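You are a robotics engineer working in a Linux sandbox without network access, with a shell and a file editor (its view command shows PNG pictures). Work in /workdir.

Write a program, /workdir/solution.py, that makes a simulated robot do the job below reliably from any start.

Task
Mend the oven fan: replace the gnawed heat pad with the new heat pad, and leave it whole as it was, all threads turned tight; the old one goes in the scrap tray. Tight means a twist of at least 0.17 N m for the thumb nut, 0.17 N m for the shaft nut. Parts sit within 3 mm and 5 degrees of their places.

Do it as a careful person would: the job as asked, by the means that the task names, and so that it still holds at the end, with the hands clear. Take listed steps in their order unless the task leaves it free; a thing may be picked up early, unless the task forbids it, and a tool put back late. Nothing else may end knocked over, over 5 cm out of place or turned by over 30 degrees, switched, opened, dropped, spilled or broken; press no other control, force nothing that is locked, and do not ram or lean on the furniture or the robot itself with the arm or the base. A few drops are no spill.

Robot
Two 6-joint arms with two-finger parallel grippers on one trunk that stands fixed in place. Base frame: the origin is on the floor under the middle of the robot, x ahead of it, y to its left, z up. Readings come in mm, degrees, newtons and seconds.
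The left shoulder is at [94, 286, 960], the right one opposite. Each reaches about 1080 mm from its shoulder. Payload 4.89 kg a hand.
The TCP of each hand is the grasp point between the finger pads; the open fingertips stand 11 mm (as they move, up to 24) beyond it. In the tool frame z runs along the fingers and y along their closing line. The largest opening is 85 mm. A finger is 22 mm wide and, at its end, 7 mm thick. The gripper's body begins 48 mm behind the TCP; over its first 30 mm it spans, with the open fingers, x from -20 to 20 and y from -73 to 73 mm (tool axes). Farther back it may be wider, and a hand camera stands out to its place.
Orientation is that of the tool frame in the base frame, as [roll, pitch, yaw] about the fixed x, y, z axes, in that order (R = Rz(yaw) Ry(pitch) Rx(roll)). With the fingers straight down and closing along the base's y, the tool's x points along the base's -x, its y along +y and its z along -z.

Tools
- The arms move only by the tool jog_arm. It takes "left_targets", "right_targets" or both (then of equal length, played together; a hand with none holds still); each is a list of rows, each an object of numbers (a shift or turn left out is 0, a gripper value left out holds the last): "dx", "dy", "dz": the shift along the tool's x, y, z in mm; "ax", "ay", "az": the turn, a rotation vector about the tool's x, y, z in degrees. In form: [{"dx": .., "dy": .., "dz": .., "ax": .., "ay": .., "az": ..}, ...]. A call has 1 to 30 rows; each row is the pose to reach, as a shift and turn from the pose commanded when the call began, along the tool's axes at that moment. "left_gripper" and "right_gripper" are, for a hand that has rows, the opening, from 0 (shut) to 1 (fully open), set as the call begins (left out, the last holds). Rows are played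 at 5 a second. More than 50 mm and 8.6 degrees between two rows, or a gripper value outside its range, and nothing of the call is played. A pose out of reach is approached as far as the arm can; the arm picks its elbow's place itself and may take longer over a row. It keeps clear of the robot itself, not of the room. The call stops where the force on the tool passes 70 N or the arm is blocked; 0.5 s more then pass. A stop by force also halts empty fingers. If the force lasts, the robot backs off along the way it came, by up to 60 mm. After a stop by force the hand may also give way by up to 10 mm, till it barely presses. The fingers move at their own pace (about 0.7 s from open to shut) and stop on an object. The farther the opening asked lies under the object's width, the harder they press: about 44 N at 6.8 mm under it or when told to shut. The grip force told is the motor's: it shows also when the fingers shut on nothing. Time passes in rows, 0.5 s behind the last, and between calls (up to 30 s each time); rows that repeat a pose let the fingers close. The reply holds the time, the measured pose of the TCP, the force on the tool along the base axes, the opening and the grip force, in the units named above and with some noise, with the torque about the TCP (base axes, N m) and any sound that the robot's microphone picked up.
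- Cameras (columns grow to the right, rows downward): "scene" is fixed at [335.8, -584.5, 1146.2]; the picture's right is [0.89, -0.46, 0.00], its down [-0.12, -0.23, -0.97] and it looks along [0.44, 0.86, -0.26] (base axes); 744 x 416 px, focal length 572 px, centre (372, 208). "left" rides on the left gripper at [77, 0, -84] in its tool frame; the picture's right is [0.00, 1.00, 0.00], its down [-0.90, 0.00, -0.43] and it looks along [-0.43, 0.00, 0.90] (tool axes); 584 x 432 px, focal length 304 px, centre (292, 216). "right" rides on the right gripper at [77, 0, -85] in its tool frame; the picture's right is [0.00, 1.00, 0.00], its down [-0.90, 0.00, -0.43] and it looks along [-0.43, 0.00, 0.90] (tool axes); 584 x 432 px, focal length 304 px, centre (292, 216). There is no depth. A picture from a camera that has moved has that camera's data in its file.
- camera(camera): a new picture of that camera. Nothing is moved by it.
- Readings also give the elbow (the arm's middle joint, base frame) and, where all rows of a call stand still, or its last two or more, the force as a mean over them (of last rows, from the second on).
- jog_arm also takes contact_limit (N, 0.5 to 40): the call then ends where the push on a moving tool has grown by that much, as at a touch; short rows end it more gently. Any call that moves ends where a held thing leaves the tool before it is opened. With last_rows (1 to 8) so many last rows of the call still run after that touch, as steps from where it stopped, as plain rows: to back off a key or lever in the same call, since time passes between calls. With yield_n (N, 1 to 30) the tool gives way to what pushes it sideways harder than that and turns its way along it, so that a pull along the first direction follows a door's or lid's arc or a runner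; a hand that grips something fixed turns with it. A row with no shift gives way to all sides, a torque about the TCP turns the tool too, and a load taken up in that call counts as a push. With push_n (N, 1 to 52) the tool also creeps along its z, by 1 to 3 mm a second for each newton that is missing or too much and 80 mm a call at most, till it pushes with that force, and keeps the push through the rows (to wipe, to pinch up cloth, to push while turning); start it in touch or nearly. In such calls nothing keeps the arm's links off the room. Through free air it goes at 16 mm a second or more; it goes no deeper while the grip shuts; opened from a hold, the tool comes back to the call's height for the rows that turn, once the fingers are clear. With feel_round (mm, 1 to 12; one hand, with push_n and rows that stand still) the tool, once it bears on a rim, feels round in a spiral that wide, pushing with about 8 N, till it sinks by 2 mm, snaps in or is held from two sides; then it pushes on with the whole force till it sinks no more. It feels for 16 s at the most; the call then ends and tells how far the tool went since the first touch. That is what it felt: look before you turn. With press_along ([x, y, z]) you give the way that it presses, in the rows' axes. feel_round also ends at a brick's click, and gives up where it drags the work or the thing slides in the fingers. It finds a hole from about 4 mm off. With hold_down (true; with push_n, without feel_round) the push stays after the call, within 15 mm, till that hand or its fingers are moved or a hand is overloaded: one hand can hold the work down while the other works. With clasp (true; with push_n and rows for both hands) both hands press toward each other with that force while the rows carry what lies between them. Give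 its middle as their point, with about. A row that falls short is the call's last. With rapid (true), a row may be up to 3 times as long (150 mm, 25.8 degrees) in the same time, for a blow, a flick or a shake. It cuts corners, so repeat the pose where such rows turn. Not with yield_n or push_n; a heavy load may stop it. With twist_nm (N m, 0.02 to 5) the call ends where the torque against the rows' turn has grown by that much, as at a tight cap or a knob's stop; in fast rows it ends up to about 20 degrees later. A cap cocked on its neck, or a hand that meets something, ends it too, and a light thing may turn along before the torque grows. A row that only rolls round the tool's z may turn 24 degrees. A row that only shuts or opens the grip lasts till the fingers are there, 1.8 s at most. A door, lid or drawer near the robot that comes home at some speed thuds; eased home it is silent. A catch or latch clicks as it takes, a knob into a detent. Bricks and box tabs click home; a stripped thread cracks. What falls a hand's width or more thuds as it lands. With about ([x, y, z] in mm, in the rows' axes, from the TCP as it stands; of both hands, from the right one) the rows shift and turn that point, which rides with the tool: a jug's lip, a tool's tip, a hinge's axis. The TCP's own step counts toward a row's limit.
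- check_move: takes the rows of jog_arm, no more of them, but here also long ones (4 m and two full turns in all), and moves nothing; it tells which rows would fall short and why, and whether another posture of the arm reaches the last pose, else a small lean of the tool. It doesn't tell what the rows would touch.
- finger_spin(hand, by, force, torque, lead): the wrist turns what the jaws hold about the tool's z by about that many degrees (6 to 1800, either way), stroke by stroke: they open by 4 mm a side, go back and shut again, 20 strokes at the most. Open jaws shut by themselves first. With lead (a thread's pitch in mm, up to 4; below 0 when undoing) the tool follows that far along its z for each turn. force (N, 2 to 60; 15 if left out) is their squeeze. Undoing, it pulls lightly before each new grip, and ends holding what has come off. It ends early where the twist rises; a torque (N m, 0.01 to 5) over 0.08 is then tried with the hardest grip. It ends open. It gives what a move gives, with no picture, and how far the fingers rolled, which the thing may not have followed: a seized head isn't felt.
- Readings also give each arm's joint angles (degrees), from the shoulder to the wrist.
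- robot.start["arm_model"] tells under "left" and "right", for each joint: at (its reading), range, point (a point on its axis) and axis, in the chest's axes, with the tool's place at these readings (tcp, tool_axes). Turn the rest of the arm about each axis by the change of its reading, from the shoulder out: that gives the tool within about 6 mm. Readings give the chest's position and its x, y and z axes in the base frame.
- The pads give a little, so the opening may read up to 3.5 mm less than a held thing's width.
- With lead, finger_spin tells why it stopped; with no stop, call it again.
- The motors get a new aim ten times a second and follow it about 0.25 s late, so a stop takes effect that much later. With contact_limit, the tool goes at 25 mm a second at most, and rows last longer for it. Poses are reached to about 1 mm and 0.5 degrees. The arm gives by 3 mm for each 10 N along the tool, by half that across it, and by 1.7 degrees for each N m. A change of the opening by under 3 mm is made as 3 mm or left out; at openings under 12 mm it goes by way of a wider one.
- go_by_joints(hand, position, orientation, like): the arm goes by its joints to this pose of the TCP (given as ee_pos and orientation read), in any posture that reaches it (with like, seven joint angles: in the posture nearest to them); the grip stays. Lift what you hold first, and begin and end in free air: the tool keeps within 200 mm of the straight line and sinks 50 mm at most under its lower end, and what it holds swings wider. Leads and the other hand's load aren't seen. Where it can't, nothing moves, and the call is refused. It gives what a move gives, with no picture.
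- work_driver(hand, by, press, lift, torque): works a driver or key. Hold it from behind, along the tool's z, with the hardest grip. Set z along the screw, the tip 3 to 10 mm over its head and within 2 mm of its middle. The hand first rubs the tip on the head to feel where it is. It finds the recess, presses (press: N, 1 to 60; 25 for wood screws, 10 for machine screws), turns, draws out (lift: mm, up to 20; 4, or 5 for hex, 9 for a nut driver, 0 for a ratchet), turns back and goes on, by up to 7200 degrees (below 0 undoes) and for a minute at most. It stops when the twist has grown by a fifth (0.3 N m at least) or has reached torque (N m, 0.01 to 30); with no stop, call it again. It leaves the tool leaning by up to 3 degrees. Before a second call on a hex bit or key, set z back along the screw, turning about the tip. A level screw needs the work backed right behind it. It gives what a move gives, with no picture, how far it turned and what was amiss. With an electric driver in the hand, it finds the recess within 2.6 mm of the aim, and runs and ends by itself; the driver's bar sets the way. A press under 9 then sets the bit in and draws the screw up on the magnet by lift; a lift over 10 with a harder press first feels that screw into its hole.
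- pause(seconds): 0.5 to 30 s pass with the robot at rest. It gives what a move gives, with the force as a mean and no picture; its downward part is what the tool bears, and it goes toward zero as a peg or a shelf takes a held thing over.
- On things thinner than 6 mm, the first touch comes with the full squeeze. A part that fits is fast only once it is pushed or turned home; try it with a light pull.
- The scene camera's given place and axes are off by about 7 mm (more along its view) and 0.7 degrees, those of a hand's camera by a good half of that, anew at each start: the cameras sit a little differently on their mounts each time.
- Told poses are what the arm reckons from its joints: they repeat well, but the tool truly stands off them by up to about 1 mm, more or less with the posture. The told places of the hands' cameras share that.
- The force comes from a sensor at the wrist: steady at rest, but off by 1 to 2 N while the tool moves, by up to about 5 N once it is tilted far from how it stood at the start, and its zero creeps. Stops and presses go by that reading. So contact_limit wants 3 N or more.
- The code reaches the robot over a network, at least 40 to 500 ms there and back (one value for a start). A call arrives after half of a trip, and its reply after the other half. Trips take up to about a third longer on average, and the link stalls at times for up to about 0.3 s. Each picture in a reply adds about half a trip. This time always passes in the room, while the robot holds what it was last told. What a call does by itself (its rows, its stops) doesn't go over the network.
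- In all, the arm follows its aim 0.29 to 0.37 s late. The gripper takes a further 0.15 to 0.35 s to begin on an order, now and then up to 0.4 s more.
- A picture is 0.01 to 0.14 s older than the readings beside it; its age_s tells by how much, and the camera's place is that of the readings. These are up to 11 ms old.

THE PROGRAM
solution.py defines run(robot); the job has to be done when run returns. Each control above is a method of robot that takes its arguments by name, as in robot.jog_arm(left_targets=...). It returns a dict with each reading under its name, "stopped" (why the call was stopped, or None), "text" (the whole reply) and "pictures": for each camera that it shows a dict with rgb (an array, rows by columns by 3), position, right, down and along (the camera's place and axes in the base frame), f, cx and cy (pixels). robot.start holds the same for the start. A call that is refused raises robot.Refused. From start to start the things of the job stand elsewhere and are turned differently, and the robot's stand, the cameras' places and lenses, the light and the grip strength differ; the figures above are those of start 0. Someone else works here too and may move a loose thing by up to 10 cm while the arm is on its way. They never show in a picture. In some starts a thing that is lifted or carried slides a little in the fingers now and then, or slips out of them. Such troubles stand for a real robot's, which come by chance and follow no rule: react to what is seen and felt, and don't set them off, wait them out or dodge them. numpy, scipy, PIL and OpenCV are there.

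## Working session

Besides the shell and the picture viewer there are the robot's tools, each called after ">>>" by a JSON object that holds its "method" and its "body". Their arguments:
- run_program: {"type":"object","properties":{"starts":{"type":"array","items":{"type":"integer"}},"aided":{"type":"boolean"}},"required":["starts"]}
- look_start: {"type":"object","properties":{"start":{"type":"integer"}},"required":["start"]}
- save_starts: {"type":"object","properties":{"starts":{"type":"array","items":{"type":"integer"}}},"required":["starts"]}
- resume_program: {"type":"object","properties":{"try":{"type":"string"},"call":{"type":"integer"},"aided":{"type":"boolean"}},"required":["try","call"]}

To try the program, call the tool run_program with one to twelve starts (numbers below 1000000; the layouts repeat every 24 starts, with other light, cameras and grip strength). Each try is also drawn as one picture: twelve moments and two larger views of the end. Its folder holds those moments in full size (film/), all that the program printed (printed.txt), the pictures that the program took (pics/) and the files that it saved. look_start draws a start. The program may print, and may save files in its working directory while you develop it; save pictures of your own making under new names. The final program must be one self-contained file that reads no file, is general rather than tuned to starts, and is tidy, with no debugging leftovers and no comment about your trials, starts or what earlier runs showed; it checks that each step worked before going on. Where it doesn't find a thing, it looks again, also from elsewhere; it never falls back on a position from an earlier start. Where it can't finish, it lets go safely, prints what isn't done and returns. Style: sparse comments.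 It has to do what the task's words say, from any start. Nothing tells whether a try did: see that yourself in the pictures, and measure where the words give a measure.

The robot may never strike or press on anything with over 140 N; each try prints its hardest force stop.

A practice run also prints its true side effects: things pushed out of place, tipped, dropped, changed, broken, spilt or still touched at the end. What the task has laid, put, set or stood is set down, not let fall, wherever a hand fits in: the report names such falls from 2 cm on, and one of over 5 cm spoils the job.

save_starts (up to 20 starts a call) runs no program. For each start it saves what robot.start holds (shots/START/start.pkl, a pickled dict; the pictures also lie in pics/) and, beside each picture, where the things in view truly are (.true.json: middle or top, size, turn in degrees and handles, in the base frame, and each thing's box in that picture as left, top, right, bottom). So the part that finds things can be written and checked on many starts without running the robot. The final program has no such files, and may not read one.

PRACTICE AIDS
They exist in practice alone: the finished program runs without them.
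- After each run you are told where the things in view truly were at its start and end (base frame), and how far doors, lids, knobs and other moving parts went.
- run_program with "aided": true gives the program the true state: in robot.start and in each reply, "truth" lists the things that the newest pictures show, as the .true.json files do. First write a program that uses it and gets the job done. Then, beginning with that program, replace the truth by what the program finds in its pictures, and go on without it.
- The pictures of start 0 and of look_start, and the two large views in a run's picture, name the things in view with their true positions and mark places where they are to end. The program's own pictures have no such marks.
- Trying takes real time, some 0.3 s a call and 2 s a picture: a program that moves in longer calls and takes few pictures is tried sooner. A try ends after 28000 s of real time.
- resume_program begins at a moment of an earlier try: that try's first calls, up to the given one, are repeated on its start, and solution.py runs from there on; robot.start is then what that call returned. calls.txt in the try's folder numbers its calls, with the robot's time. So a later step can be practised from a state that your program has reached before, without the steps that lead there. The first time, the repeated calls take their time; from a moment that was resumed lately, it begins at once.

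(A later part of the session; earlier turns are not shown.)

View /workdir/runs/017_start0/film.png

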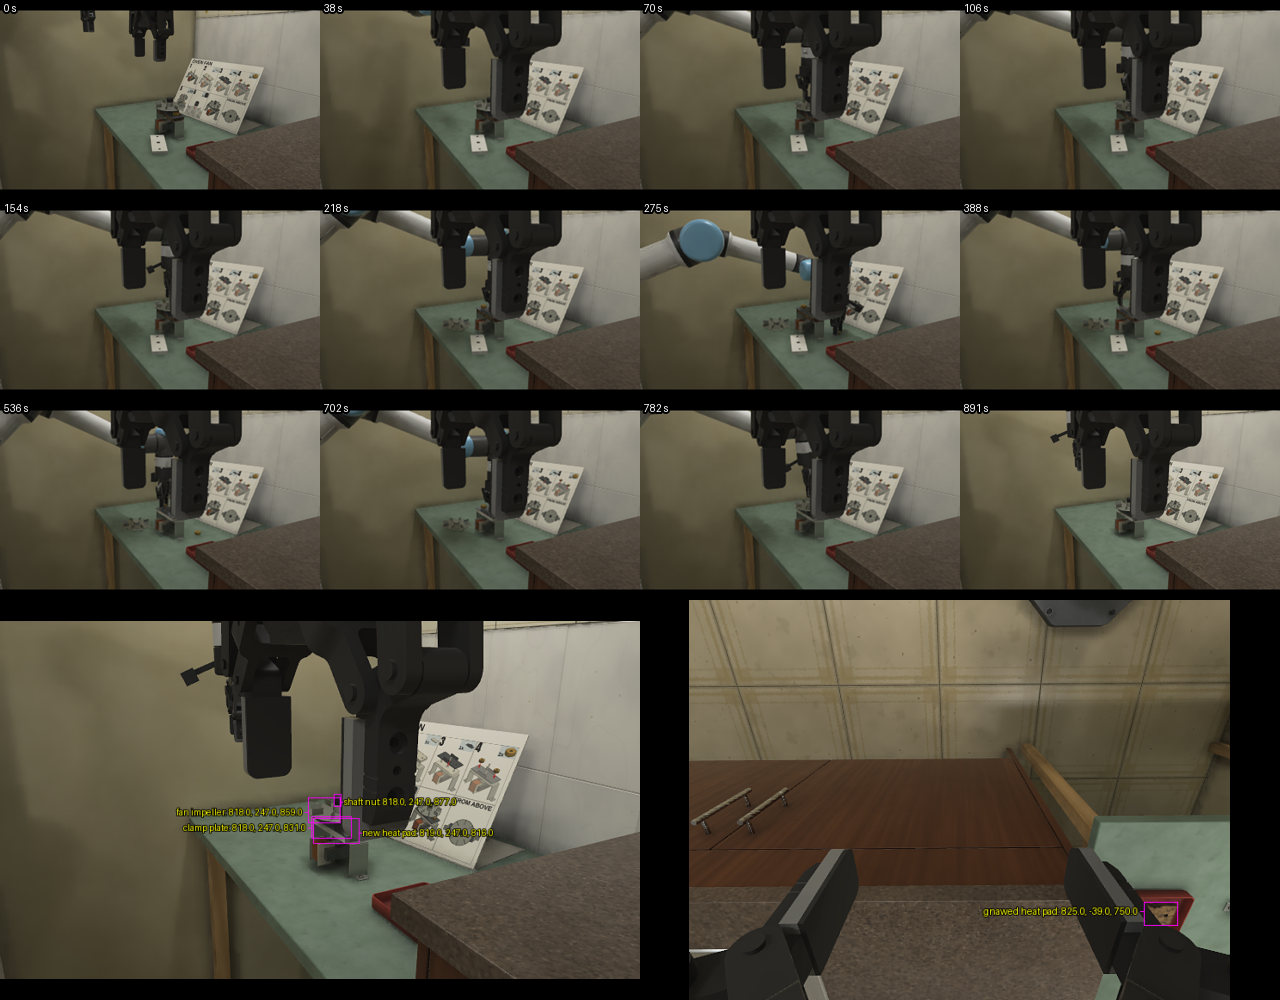

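```bash
cd /workdir && ls && cat build.sh && wc -l src/*.py && cat src/a_geometry.py src/b_parts.py
```

```text
__pycache__
base.py
build.sh
cal0.py
col.py
dv.py
m.png
m2.py
meas.py
mont.py
pics
runs
sheet.py
sheet_left0.png
sheet_left1.png
sheet_right0.png
sheet_right1.png
sheet_scene0.png
sheet_scene1.png
shots
sm.py
solution.py
src
start0
t1.py
t2.py
t3.py
t4.py
t5.py
t6.py
#!/bin/bash
cd /workdir; cat src/[a-e]_*.py > solution.py
if [ "$1" != final ]; then cat src/z_dev.py >> solution.py; fi
python -m py_compile solution.py && wc -l solution.py
  140 src/a_geometry.py
   70 src/b_parts.py
  210 src/c_vision.py
  114 src/d_arm.py
  584 src/e_job.py
   83 src/z_dev.py
 1201 total
"""Replace the heat pad of the oven fan. Lengths are in mm, angles in degrees."""
from dataclasses import dataclass
from functools import cached_property, partial

import cv2
import numpy as np
from scipy.spatial.transform import Rotation

UP = np.array([0.0, 0.0, 1.0])


class Unfinished(Exception):
    pass


# Geometry

def frame(x=0.0, y=0.0, z=0.0, yaw=0.0, pitch=0.0, roll=0.0):
    pose = np.eye(4)
    pose[:3, :3] = Rotation.from_euler('xyz', [roll, pitch, yaw], degrees=True).as_matrix()
    pose[:3, 3] = x, y, z
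    return pose


def twist(step):
    """The pose of a shift followed by a rotation vector."""
    pose = frame(*step[:3])
    pose[:3, :3] = Rotation.from_rotvec(step[3:], degrees=True).as_matrix()
    return pose


def untwist(pose):
    return np.r_[pose[:3, 3], Rotation.from_matrix(pose[:3, :3]).as_rotvec(degrees=True)]


def pointing_down(x=0.0, y=0.0, z=0.0, yaw=0.0, tilt=0.0):
    return frame(x, y, z, yaw, 180 - tilt)


def apply(pose, points):
    return points @ pose[:3, :3].T + pose[:3, 3]


def raised(pose, by):
    return frame(z=by) @ pose


def yaw_of(pose):
    return np.degrees(np.arctan2(-pose[0, 1], pose[1, 1]))


def lean_of(pose):
    return np.degrees(np.arccos(min(1.0, abs(pose[2, 2]))))


def apart(a, b):
    return np.hypot(*(a[:2, 3] - b[:2, 3]))


def wrap(angle, period=360):
    return (angle + period / 2) % period - period / 2


inverse = np.linalg.inv


def circle(radius, x=0.0):
    angles = np.linspace(0, 2 * np.pi, int(np.clip(3.5 * radius, 16, 96)), endpoint=False)
    return np.c_[x + radius * np.cos(angles), radius * np.sin(angles)]


def rectangle(length, width, x=0.0, y=0.0, yaw=0.0):
    corners = np.array([[1, 1], [-1, 1], [-1, -1], [1, -1]]) * [length / 2, width / 2] + [x, y]
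    return corners @ frame(yaw=yaw)[:2, :2].T


def at_height(outline, z):
    return np.c_[outline, np.full(len(outline), float(z))]


class Shape:
    """Convex prisms (outline, low, high) and flat marks (outline, height) such as holes."""

    def __init__(self, prisms, marks=()):
        self.prisms, self.marks = list(prisms), list(marks)
        self.planes, self.corners, lines = [], [], []
        for outline, low, high in self.prisms:
            sides = np.roll(outline, -1, 0) - outline
            normals = np.c_[sides[:, 1], -sides[:, 0]] / np.hypot(*sides.T)[:, None]
            walls = np.c_[at_height(normals, 0), -(normals * outline).sum(1)]
            self.planes.append(np.vstack([walls, [0, 0, 1, -high], [0, 0, -1, low]]))
            self.corners.append(np.vstack([at_height(outline, low), at_height(outline, high)]))
            if len(outline) == 4:
                lines += zip(at_height(outline, low), at_height(outline, high))
        loops = [(o, z) for o, low, high in self.prisms for z in (low, high)] + self.marks
        for outline, z in loops:
            lines += zip(at_height(outline, z), at_height(np.roll(outline, -1, 0), z))
        self.samples = self.sample(lines)

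    @staticmethod
    def sample(lines):
        samples = [np.zeros((0, 6))]
        for start, end in lines:
            length = np.linalg.norm(end - start)
            if length > 1.0:
                count = max(1, round(length / 3.5))
                points = start + np.outer((np.arange(count) + 0.5) / count, end - start)
                samples.append(np.c_[points, np.tile((end - start) / length, (count, 1))])
        return np.vstack(samples)

    def under(self, other, x=0.0, z=0.0):
        """This shape with another one standing on it."""
        return Shape(self.prisms + [(o + [x, 0], a + z, b + z) for o, a, b in other.prisms],
                     self.marks + [(o + [x, 0], a + z) for o, a in other.marks])

    def hides(self, points, eye):
        hidden = np.zeros(len(points), bool)
        for planes in self.planes:
            height = points @ planes[:, :3].T + planes[:, 3] + 0.25
            rate = (eye - points) @ planes[:, :3].T + 1e-9
            enter = np.where(rate < 0, -height / rate, 0).max(1)
            leave = np.where(rate > 0, -height / rate, 1).min(1)
            hidden |= enter < leave
        return hidden

    def edges(self, eye):
        """Points and tangents of the edges that show from the eye."""
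        flanks = []
        for (outline, low, high), planes in zip(self.prisms, self.planes):
            if len(outline) > 4:
                facing = planes[:-2, :3] @ eye + planes[:-2, 3] > 0
                rim = outline[facing != np.roll(facing, 1)]
                flanks += zip(at_height(rim, low), at_height(rim, high))
        samples = np.vstack([self.samples, self.sample(flanks)])
        samples = samples[~self.hides(samples[:, :3], eye)]
        return samples[:, :3], samples[:, 3:]

    def distance(self, points):
        return np.min([(points @ p[:, :3].T + p[:, 3]).max(1) for p in self.planes], axis=0)


# The parts, each with its origin in the middle of its underside

STUD = 52.0
STUD_TOP, SHAFT_TOP = 99.0, 140.0
PITCH, THREAD = 1.0, 6.0


def bores(middle, outer, z):
    return [(circle(outer, -STUD), z), (circle(middle), z), (circle(outer, STUD), z)]


PAD = Shape([(rectangle(135.8, 53.9), 0, 12.8)], bores(6.9, 4.45, 12.8))
PLATE = Shape([(rectangle(147.6, 55.8), 0, 2.8)] + [(rectangle(55.6, 1.8, y=y), 2.8, 15.8) for y in (-27, 27)],
              bores(6.55, 4.25, 2.8))
THUMB_NUT = Shape([(circle(12.3), 4.3, 13.5), (circle(7), 0, 4.3)], [(circle(3.6), 13.6), (circle(3.6), 0)])
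IMPELLER = Shape([(circle(63.6), 0, 1.2), (circle(13.3), 1.2, 18)]
                 + [(rectangle(25, 1, x=50.6, yaw=a), 1.2, 14.6) for a in range(0, 360, 45)],
                 [(circle(3.6), 18)])
SHAFT_NUT = Shape([(circle(12.7), 0.5, 17.2)])
TRAY = Shape([(rectangle(178, 118), 0, 25)])
ROTOR = IMPELLER.under(SHAFT_NUT, z=18)
CLAMP = PLATE.under(THUMB_NUT, -STUD, 3).under(THUMB_NUT, STUD, 3)
BRACKET = Shape([(rectangle(196, 22), 0, 8), (rectangle(162, 44), 0, 70), (rectangle(62, 122), 0, 60),
                 (circle(3, -STUD), 0, STUD_TOP), (circle(3, STUD), 0, STUD_TOP), (circle(5), 0, SHAFT_TOP)])

# Bounds on log(G/R), log(G/B) and log brightness, all taken relative to the bench top.
COLOURS = {
    'bench': ((-0.055, -0.07, -1.3), (0.1, 0.12, 0.3)),
    'white': ((-0.22, -0.3, 0.1), (0.05, 0.03, 2)),
    'light': ((-0.2, -0.25, -0.45), (-0.06, 0.04, 2)),
    'grey': ((-0.2, -0.25, -1.1), (-0.06, 0.0, 0.4)),
    'black': ((-0.25, -0.2, -3), (-0.06, 0.08, -0.42)),
    'brass': ((-0.55, 0.36, -1.5), (-0.15, 1.2, 2)),
    'brown': ((-0.5, 0.03, -1.6), (-0.17, 0.38, 0.1)),
    'red': ((-1.5, -0.2, -2), (-0.55, 0.2, 0.3)),
}


@dataclass(eq=False)
class Part:
    name: str
    shape: Shape
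    colour: str
    period: float           # its symmetry about the upright; 0 if it is round
    width: float = 0.0      # where it is gripped
    grip: float = 0.0       # height of the fingertips over its underside
    offset: float = 0.0     # its seat along the bracket,
    level: float = 0.0      # and over the bench
    pose: np.ndarray = None
    fitted: bool = True

    @property
    def is_nut(self):
        return self.period == 0

    @property
    def guide(self):
        """Height of the pin that it goes over."""
        return STUD_TOP if self.offset else SHAFT_TOP

    @property
    def opening(self):
        return self.width + (20 if self.period == 180 else 15)

    @property
    def room(self):
        """Discs (x, radius) that it needs on the bench, fingers included."""
        return {0: [(0, 40)], 45: [(0, 78)], 180: [(-48, 48), (0, 58), (48, 48)]}[self.period]
```

```bash
cd /workdir && cat src/c_vision.py
```

```text
# Vision

def fingertip(width):
    """How far the fingertips stand beyond the TCP."""
    return np.sqrt(57.15 ** 2 - (width / 2 - 5.3) ** 2) - 32.6


def mirrored(corners):
    return [np.array([(sx * x, sy * y, z) for x, y, z in corners for sx in (-1, 1)]) for sy in (-1, 1)]


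def finger_hulls(width):
    inner, tip = width / 2, fingertip(width)
    pads = [(11, inner + y, tip + z) for y in (0, 8) for z in (0, -38)]
    backs = [(9, inner + 7, tip - 3), (9, inner + 13, tip - 6), (13, inner + 7, tip - 42), (13, inner + 20, tip - 42)]
    links = [(19, inner + 1, tip - 42), (14, inner + 20, tip - 38), (14, inner + 36, tip - 54),
             (20, 0, -72), (20, 73, -70)]
    return mirrored(pads) + mirrored(backs) + mirrored(links)


CELL = 2.5
PLAN_CORNER, PLAN_SIZE = np.array([350.0, -800.0]), (380, 640)


def to_cells(points):
    return (np.asarray(points)[..., :2] - PLAN_CORNER) / CELL


def polygon(outline, margin=0.0):
    """A square kernel that holds the outline, grown by a margin."""
    half = int((np.hypot(*outline.T).max() + 14) / CELL)
    kernel = np.zeros((2 * half + 1, 2 * half + 1), np.uint8)
    cv2.fillConvexPoly(kernel, np.round(outline / CELL + half).astype(np.int32), 1)
    return (cv2.distanceTransform(1 - kernel, cv2.DIST_L2, 3) * CELL <= margin).astype(np.float32)


def mean_over(plan, kernel):
    return cv2.filter2D(plan, -1, kernel / kernel.sum(), borderType=cv2.BORDER_CONSTANT)


def peaks(score, least, count=4):
    """The best places on a plan, as (cell, position)."""
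    rows, columns = np.nonzero((score >= cv2.dilate(score, np.ones((13, 13)))) & (score > least))
    best = np.argsort(-score[rows, columns])[:count]
    return [((r, c), PLAN_CORNER + CELL * np.array([c, r])) for r, c in zip(rows[best], columns[best])]


class View:
    """A picture from a hand camera. The mount corrects the camera's told pose."""

    def __init__(self, picture, tool, width, mount):
        self.told = np.eye(4)
        self.told[:3] = np.array([picture[key] for key in ('right', 'down', 'along', 'position')]).T
        self.focal = picture['f']
        self.centre = np.array([picture['cx'], picture['cy']]) - 0.5
        self.tool, self.width = tool, width
        self.image = cv2.GaussianBlur(picture['rgb'].astype(np.float32), (0, 0), 0.7)
        self.set_mount(mount)

    def set_mount(self, mount):
        self.camera = self.told @ mount
        self.clear = np.ones(self.image.shape[:2], np.float32)
        self.cover(finger_hulls(self.width), self.tool)

    def cover(self, hulls, pose):
        for hull in hulls:
            outline = cv2.convexHull(self.project(apply(pose, hull)).round().astype(np.int32))
            cv2.fillConvexPoly(self.clear, outline, 0)
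            cv2.polylines(self.clear, [outline], True, 0, 4)

    def project(self, points):
        local = apply(inverse(self.camera), points)
        return local[..., :2] / np.maximum(local[..., 2:], 5.0) * self.focal + self.centre

    @staticmethod
    def read(image, pixels):
        return cv2.remap(image, pixels.astype(np.float32), None, cv2.INTER_LINEAR)

    @cached_property
    def tones(self):
        logs = np.log(cv2.GaussianBlur(self.image, (0, 0), 1.0) + 4)
        tones = np.dstack([logs[..., 1] - logs[..., 0], logs[..., 1] - logs[..., 2], logs.mean(2)])
        lit = tones[self.image[..., 1] > min(45, np.median(self.image[..., 1]))]
        greenest = lit[lit[:, 0] > np.percentile(lit[:, 0], 92) - 0.04]
        return tones - np.median(greenest, 0)

    def coloured(self, colour):
        low, high = COLOURS[colour]
        return ((self.tones > low) & (self.tones < high)).all(2).astype(np.float32)

    def plan(self, image, z):
        """An image laid out on the level plane at height z; zero where that isn't seen."""
        lens = np.array([[self.focal, 0, self.centre[0]], [0, self.focal, self.centre[1]], [0, 0, 1]])
        cells = np.array([[CELL, 0, PLAN_CORNER[0]], [0, CELL, PLAN_CORNER[1]], [0, 0, z], [0, 0, 1]])
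        return cv2.warpPerspective(image * self.clear, lens @ inverse(self.camera)[:3] @ cells, PLAN_SIZE,
                                   flags=cv2.INTER_LINEAR | cv2.WARP_INVERSE_MAP)

    def spot(self, part, floor):
        """Likely poses of a part that stands alone at the height of the floor."""
        outline, low, high = part.shape.prisms[0]
        own = self.coloured(part.colour)
        ground = np.maximum(self.coloured('bench'), self.coloured('red'))
        inside, around = (self.plan(image, floor + (low + 2 * high) / 3) for image in (2 * own - 1, ground - 2 * own))
        yaws = np.arange(0, 180, 6) if part.period == 180 else [0]
        scores = []
        for yaw in yaws:
            turned = outline @ frame(yaw=yaw)[:2, :2].T
            scores.append(2 * mean_over(inside, polygon(turned))
                          + mean_over(around, polygon(turned, 13) - polygon(turned, 5)))
        scores = np.array(scores)
        return [frame(*at, floor, yaws[scores[:, row, column].argmax()])
                for (row, column), at in peaks(scores.max(0), 1.1)]

    def share(self, part, pose):
        """How much of the part's outline at this pose has the part's colour."""
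        outline, _, high = part.shape.prisms[0]
        mask = np.zeros(self.clear.shape, np.uint8)
        cv2.fillConvexPoly(mask, self.project(apply(pose, at_height(0.9 * outline, high))).astype(np.int32), 1)
        mask = mask * self.clear
        return (self.coloured(part.colour) * mask).sum() / max(mask.sum(), 30)

    def match_edges(self, shape, pose, blur):
        """Per visible edge point: its offset to a picture edge, a weight, and the offset's derivatives."""
        to_camera = inverse(self.camera) @ pose
        points, tangents = shape.edges(inverse(to_camera)[:3, 3])
        pixels = self.project(apply(pose, points))
        along = self.project(apply(pose, points + tangents)) - pixels
        keep = (self.read(self.clear, pixels[None])[0] > 0.99) & (np.hypot(*along.T) > 0.1)
        keep &= (abs(pixels - self.centre) < self.centre - 4).all(1)
        if not keep.any():
            return np.zeros(0), np.zeros(0), np.zeros((0, 12))
        points, pixels, along = points[keep], pixels[keep], along[keep]
        along /= np.hypot(*along.T)[:, None]
        across = np.c_[-along[:, 1], along[:, 0]]
        reach = np.ceil(2.5 * blur + 2)
        steps = np.arange(-reach, reach + 0.1, 0.5)
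        lines = pixels[:, None] + steps[None, :, None] * across[:, None]
        profile = sum(self.read(self.image, lines + k * along[:, None]) for k in (-1, 0, 1)) / 3
        slope = np.sqrt(((profile[:, 2:] - profile[:, :-2]) ** 2).mean(2))
        slope *= self.read(self.clear, lines[:, 1:-1]) > 0.99
        before, here, after = slope[:, :-2], slope[:, 1:-1], slope[:, 2:]
        offsets = steps[2:-2] + 0.25 * (before - after) / np.minimum(before - 2 * here + after, -1e-6)
        strength = np.where((here >= before) & (here > after), here ** 2 / (here ** 2 + 5.0 ** 2), 0)
        weights = strength * np.exp(-0.5 * (offsets / blur) ** 2)
        best = np.arange(len(points)), weights.argmax(1)
        local = apply(to_camera, points)
        push = np.c_[across, -(across * local[:, :2]).sum(1) / local[:, 2]] * self.focal / local[:, 2:]
        own = push @ to_camera[:3, :3]
        rates = np.c_[own, np.radians(np.cross(points, own)), -push, -np.radians(np.cross(local, push))]
        return np.clip(offsets[best], -reach, reach), weights[best], rates


ROUND = (30, 30, 0, 0, 0, 0)
FLAT = (30, 30, 0, 0, 0, 30)
LEVEL = (30, 30, 30, 0, 0, 30)


def fit(views, shape, pose, slack=FLAT, reach=6.0, calibrate=False):
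    """Move the shape onto the pictures' edges, as far as the slack of each of its six motions allows.

    Returns its pose, the share of its edges that were found, and the cameras' mount.
    """
    slack = np.r_[slack, np.array([3, 3, 3, 0.4, 0.4, 0.4]) * calibrate]
    free = slack > 0
    mount = inverse(views[0].told) @ views[0].camera
    moved = np.r_[np.zeros(6), untwist(mount)]
    for blur in np.r_[np.geomspace(reach, 0.8, 9), 0.8, 0.8]:
        matches = [view.match_edges(shape, pose, blur) for view in views]
        offsets, weights, rates = (np.concatenate(column) for column in zip(*matches))
        rates, stiffness = rates[:, free], (blur / slack[free]) ** 2
        step = np.zeros(12)
        step[free] = np.linalg.solve(rates.T * weights @ rates + np.diag(stiffness),
                                     rates.T @ (weights * offsets) - stiffness * moved[free])
        moved += step
        pose = pose @ twist(step[:6])
        if calibrate:
            mount = mount @ twist(step[6:])
            for view in views:
                view.set_mount(mount)
    return pose, weights.sum() / max(len(weights), 40), mount


def best_of(views, shape, poses, blur=2.0):
    def support(pose):
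        weights = np.concatenate([view.match_edges(shape, pose, blur)[1] for view in views])
        return weights.sum() / max(len(weights), 40)
    return max(poses, key=support)


def best_turn(views, shape, pose, period):
    return best_of(views, shape, [pose @ frame(yaw=yaw) for yaw in np.arange(-period / 2, period / 2, 3)])


def spot_rotor(view):
    """The pose of the impeller under its black nut, at whatever height, and how well it fits."""
    light, black = view.coloured('light'), view.coloured('black')
    disc, nut = polygon(circle(60)), polygon(circle(9))
    guesses = []
    for z in range(700, 1001, 20):
        nuts = view.plan(black, z + 30)
        score = mean_over(view.plan(light, z), disc) * mean_over(nuts, nut) * (1 - mean_over(nuts, disc))
        score *= 0.25 + mean_over(view.plan(1 - light, z), polygon(circle(66), 12) - polygon(circle(66)))
        guesses += [(score[cell], frame(*at, z)) for cell, at in peaks(score, 0.08, 2)]
    found = []
    for _, pose in sorted(guesses, key=lambda guess: -guess[0])[:10]:
        pose = fit([view], ROTOR, pose, (30, 30, 30, 0, 0, 0), 8)[0]
        found.append(fit([view], ROTOR, best_turn([view], ROTOR, pose, 45), LEVEL, 4)[:2])
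    return max(found, key=lambda result: result[1], default=(None, 0))
```

```bash
cd /workdir && cat src/d_arm.py src/z_dev.py
```

```text
# The arm

ROW_KEYS = ('dx', 'dy', 'dz', 'ax', 'ay', 'az')
FULL_OPENING = 85.0
MAX_SWING = 158.0
MAX_STRETCH = 811.0
HAND_BODY = np.vstack([[(x, y, -48) for x in (-20, 20) for y in np.linspace(-73, 73, 9)],
                       [(x, y, -66) for x in (50, 77, 102) for y in (-28, 0, 28)],
                       at_height(circle(48)[::6], -78), at_height(circle(55)[::6], -150)])


class Arm:
    def __init__(self, robot, hand):
        self.robot, self.hand = robot, hand
        self.side = 1 if hand == 'left' else -1
        start = robot.start
        self.base = start['chest position'] + np.array(start['arm_model'][hand]['point'][0]) @ start['chest axes']
        self.mount = np.eye(4)
        self.read(start)
        self.home = self.aim = self.tool

    def read(self, reply):
        roll, pitch, yaw = reply[f'{self.hand}_orientation']
        self.tool = frame(*reply[f'{self.hand}_ee_pos'], yaw, pitch, roll)
        self.force = np.array(reply[f'{self.hand}_ft_force'])
        self.moment = reply[f'{self.hand}_moment'][2]
        self.width = reply[f'{self.hand}_width']
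        self.stopped = reply['stopped']

    def look(self):
        picture = self.robot.camera(camera=self.hand)['pictures'][self.hand]
        return View(picture, self.tool, self.width, self.mount)

    def bearing(self, pose):
        x, y, _ = pose[:3, 3] - self.base
        return np.degrees(np.arctan2(y, x))

    def swing(self, pose):
        """How far the wrist is turned from the middle of its range."""
        return wrap(yaw_of(pose) - self.bearing(pose))

    def stretch(self, pose):
        """The span of upper arm and forearm that the pose needs."""
        x, y, z = pose[:3, 3] - 242 * pose[:3, 2] - self.base
        return np.hypot(np.sqrt(max(x * x + y * y - 134 ** 2, 0)) - 100, z)

    def within_reach(self, pose, headroom=0.0):
        """The pose, leaned outward if the arm is too short for it."""
        pivot = frame(*pose[:3, 3], self.bearing(pose))
        for lean in range(0, 41, 2):
            leaned = pivot @ frame(pitch=-lean) @ inverse(pivot) @ pose
            if self.stretch(raised(leaned, headroom)) < MAX_STRETCH:
                break
        return leaned

    def jog(self, steps, width=None, **options):
        options[f'{self.hand}_targets'] = [dict(zip(ROW_KEYS, map(float, step))) for step in steps]
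        if width is not None:
            options[f'{self.hand}_gripper'] = float(np.clip(width / FULL_OPENING, 0, 1))
        self.read(self.robot.jog_arm(**options))
        # Rows count from the commanded pose, which is followed here and nudged toward the readings.
        self.aim = self.aim @ twist(steps[-1])
        error = untwist(inverse(self.aim) @ self.tool)
        if self.stopped or 'push_n' in options or np.linalg.norm(error[:3]) > 12:
            self.aim = self.tool
        elif np.linalg.norm(self.force) < 3.5:
            self.aim = self.aim @ twist(0.3 * error)

    def grip(self, width):
        self.jog([np.zeros(6)], width)

    def path(self, start, goal, step):
        """Poses along a straight line, with the wrist turning the way that its range allows."""
        yaws = [self.bearing(pose) + self.swing(pose) for pose in (start, goal)]
        first, last = (frame(yaw=-yaw) @ frame(*-pose[:3, 3]) @ pose for yaw, pose in zip(yaws, (start, goal)))
        lean, shift, turn = untwist(inverse(first) @ last), goal[:3, 3] - start[:3, 3], yaws[1] - yaws[0]
        count = int(max(np.linalg.norm(shift) / step, (abs(turn) + np.linalg.norm(lean)) / 8)) + 1
        return [frame(*(start[:3, 3] + part * shift), yaws[0] + part * turn) @ first @ twist(part * lean)
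                for part in np.arange(1, count + 1) / count]

    def follow(self, poses, width=None, **options):
        """Returns whether the last pose was reached without a stop."""
        while poses:
            steps = [untwist(inverse(self.aim) @ pose) for pose in poses[:30]]
            count = next((i for i, step in enumerate(steps) if np.linalg.norm(step[3:]) > 165), len(steps))
            self.jog(steps[:count], width, **options)
            if self.stopped:
                return False
            poses = poses[count:]
        return True

    def move(self, goal, width=None, step=30.0, **options):
        return self.follow(self.path(self.aim, goal, step), width, **options)

    def rise(self, by, step=20.0):
        return self.move(self.within_reach(raised(self.aim, by)), step=step)

    def lower(self, goal, force=5.0, slow=10.0):
        """Go down to the goal, slowly at the end. Returns whether something was touched."""
        above = raised(goal, np.clip(self.aim[2, 3] - goal[2, 3], 0, slow))
        return not self.follow(self.path(self.aim, above, 5) + self.path(above, goal, 1.8), contact_limit=force)

    def roll(self, angle, shift, **options):
        """Turn about the tool's axis, anticlockwise from above, while shifting along the base's axes."""
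        count = int(abs(angle) / 23) + 1
        step = np.r_[np.asarray(shift) @ self.aim[:3, :3], 0, 0, -angle]
        self.jog([step * k / count for k in range(1, count + 1)], **options)

    def spin_to(self, goal):
        self.roll(self.swing(goal) - self.swing(self.aim), goal[:3, 3] - self.aim[:3, 3])
        if np.abs(untwist(inverse(self.aim) @ goal)).max() > 0.4:
            self.move(goal)



# ---- development wrapper ----
import pickle, traceback, time
_LOG = open('log.txt', 'w')
_SHOTS = []
_S = dict(t=0, truth=[], n=0, depth=0)
np.set_printoptions(suppress=True, precision=2, linewidth=220)
def _log(*a):
    print(f"{_S['t']:7.1f} #{_S['n']:<4d}" + '  ' * _S['depth'], *a, file=_LOG, flush=True)
def _fmt(x):
    if isinstance(x, Part): return x.name + (f'{x.offset:+.0f}' if x.offset else '')
    if isinstance(x, np.ndarray) and x.shape == (4, 4): return f"<{x[0,3]:.1f} {x[1,3]:.1f} {x[2,3]:.1f} y{yaw_of(x):.1f} l{lean_of(x):.1f}>"
    if isinstance(x, (float, np.floating)): return f'{x:.2f}'
    if isinstance(x, (tuple, list)): return '(' + ' '.join(_fmt(y) for y in x[:8]) + ')'
    if isinstance(x, View): return f'view{getattr(x, "no", "")}'
    return str(x)
_NAMES = {'new pad': 'new heat pad', 'gnawed pad': 'gnawed heat pad', 'impeller': 'fan impeller'}
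def _true(part):
    return ' '.join(f"T{t['centre']} y{t['yaw']} t{t.get('tilt')} z{t.get('foot_top_z')}" for t in _S['truth'] or [] if t['name'] == _NAMES.get(part.name, part.name) and 'centre' in t)
def _wrap(cls, name, pre=False, post=None):
    f = getattr(cls, name)
    def g(self, *a, **k):
        if pre: _log(name, *map(_fmt, a))
        _S['depth'] += 1
        try: r = f(self, *a, **k)
        except Exception as e:
            _S['depth'] -= 1; _log(name, 'RAISED', repr(e)); raise
        _S['depth'] -= 1
        if post: _log(name, *map(_fmt, a), '->', _fmt(r), post(self, *a))
        return r
    setattr(cls, name, g)
for _n in 'remove refit pick park scrap set_down slip_over unscrew screw_down tighten search survey measure_studs withdraw release'.split():
    if hasattr(Job, _n): _wrap(Job, _n, True)
_wrap(Job, 'locate', post=lambda s, v, p, *a: _fmt(p.pose) + ' ' + _true(p))
_wrap(Job, 'seat_error', post=lambda s, p: _true(p))
_wrap(Job, 'check_hold', post=lambda s: f"{untwist(frame(pitch=180) @ s.hold)} {_fmt(s.arm.tool @ s.hold)} {_true(s.held)}")
_wrap(Job, 'take', post=lambda s, p, *a: f"{untwist(frame(pitch=180) @ s.hold)} w{s.arm.width} {_true(p)}")
_wrap(Job, 'choose_spot', post=lambda *a: '')
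_wrap(Job, 'calibrate', post=lambda s, *a: f"fan {_fmt(s.fan)} blades {s.blades:.2f} mount {untwist(s.arm.mount)}")
_wrap(Job, 'measure_studs', post=lambda s: f"fan {_fmt(s.fan)} blades {s.blades:.2f}")
_wrap(Job, 'lifts_freely', post=lambda s: '')
_wrap(Job, 'tighten', post=lambda *a: '')
_CALLS = open('moves.txt', 'w')
class _Robot:
    def __init__(self, robot):
        self._r = robot; self.start = robot.start; self.Refused = robot.Refused
    def __getattr__(self, name):
        def call(**k):
            _S['n'] += 1
            r = getattr(self._r, name)(**k)
            _S['t'] = r.get('t', _S['t'])
            if name == 'camera': _S['truth'] = r.get('truth'); _S['pic'] = r['pictures'][k['camera']]
            elif 't' in r:
                h = 'left' if 'left_targets' in k or k.get('hand') == 'left' else 'right'
                extra = ' | '.join(l[:200] for l in r['text'].split('\n') if l and not l.startswith(('t:', 'left_', 'right_', 'chest', 'left joints', 'right joints')))
                rows = k.get(h + '_targets', [])
                print(f"{_S['t']:7.1f} #{_S['n']} {name} n={len(rows)}", np.array(list(rows[-1].values())) if rows else '', {a: b for a, b in k.items() if 'targets' not in a},
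                      *[r[h + '_' + x] for x in ('ee_pos', 'orientation', 'ft_force', 'moment', 'width')], extra, file=_CALLS, flush=True)
                if extra and not ('contact_limit' in k and 'touch' in extra and len(extra) < 0): _log('   >>', extra[:150], r[h + '_ee_pos'], r[h + '_ft_force'], r[h + '_moment'], r[h + '_width'])
            return r
        return call
_look = Arm.look
def _look2(self):
    v = _look(self); v.no = len(_SHOTS)
    pic = dict(_S['pic']); pic['rgb'] = cv2.imencode('.jpg', pic['rgb'], [cv2.IMWRITE_JPEG_QUALITY, 96, cv2.IMWRITE_JPEG_SAMPLING_FACTOR, cv2.IMWRITE_JPEG_SAMPLING_FACTOR_444])[1]
    j = _S.get('job')
    _SHOTS.append(dict(tag=f"#{_S['n']}", pic=pic, p=self.tool[:3, 3], R=self.tool[:3, :3], w=self.width, truth=_S['truth'], mount=self.mount,
                       fan=j.fan, held=j.held and j.parts.index(j.held), hold=j.hold, poses=[p.pose for p in j.parts]))
    return v
Arm.look = _look2
_init = Job.__init__
def _init2(self, robot):
    _init(self, robot); _S['job'] = self
Job.__init__ = _init2
_run = run
def run(robot):
    t0 = time.process_time()
    try: _run(_Robot(robot))
    finally:
        _log('cpu', round(time.process_time() - t0))
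        pickle.dump(_SHOTS, open('shots.pkl', 'wb'))
        if _S.get('job'): cv2.imwrite('free.png', _S['job'].free.astype('uint8') * 255)
```

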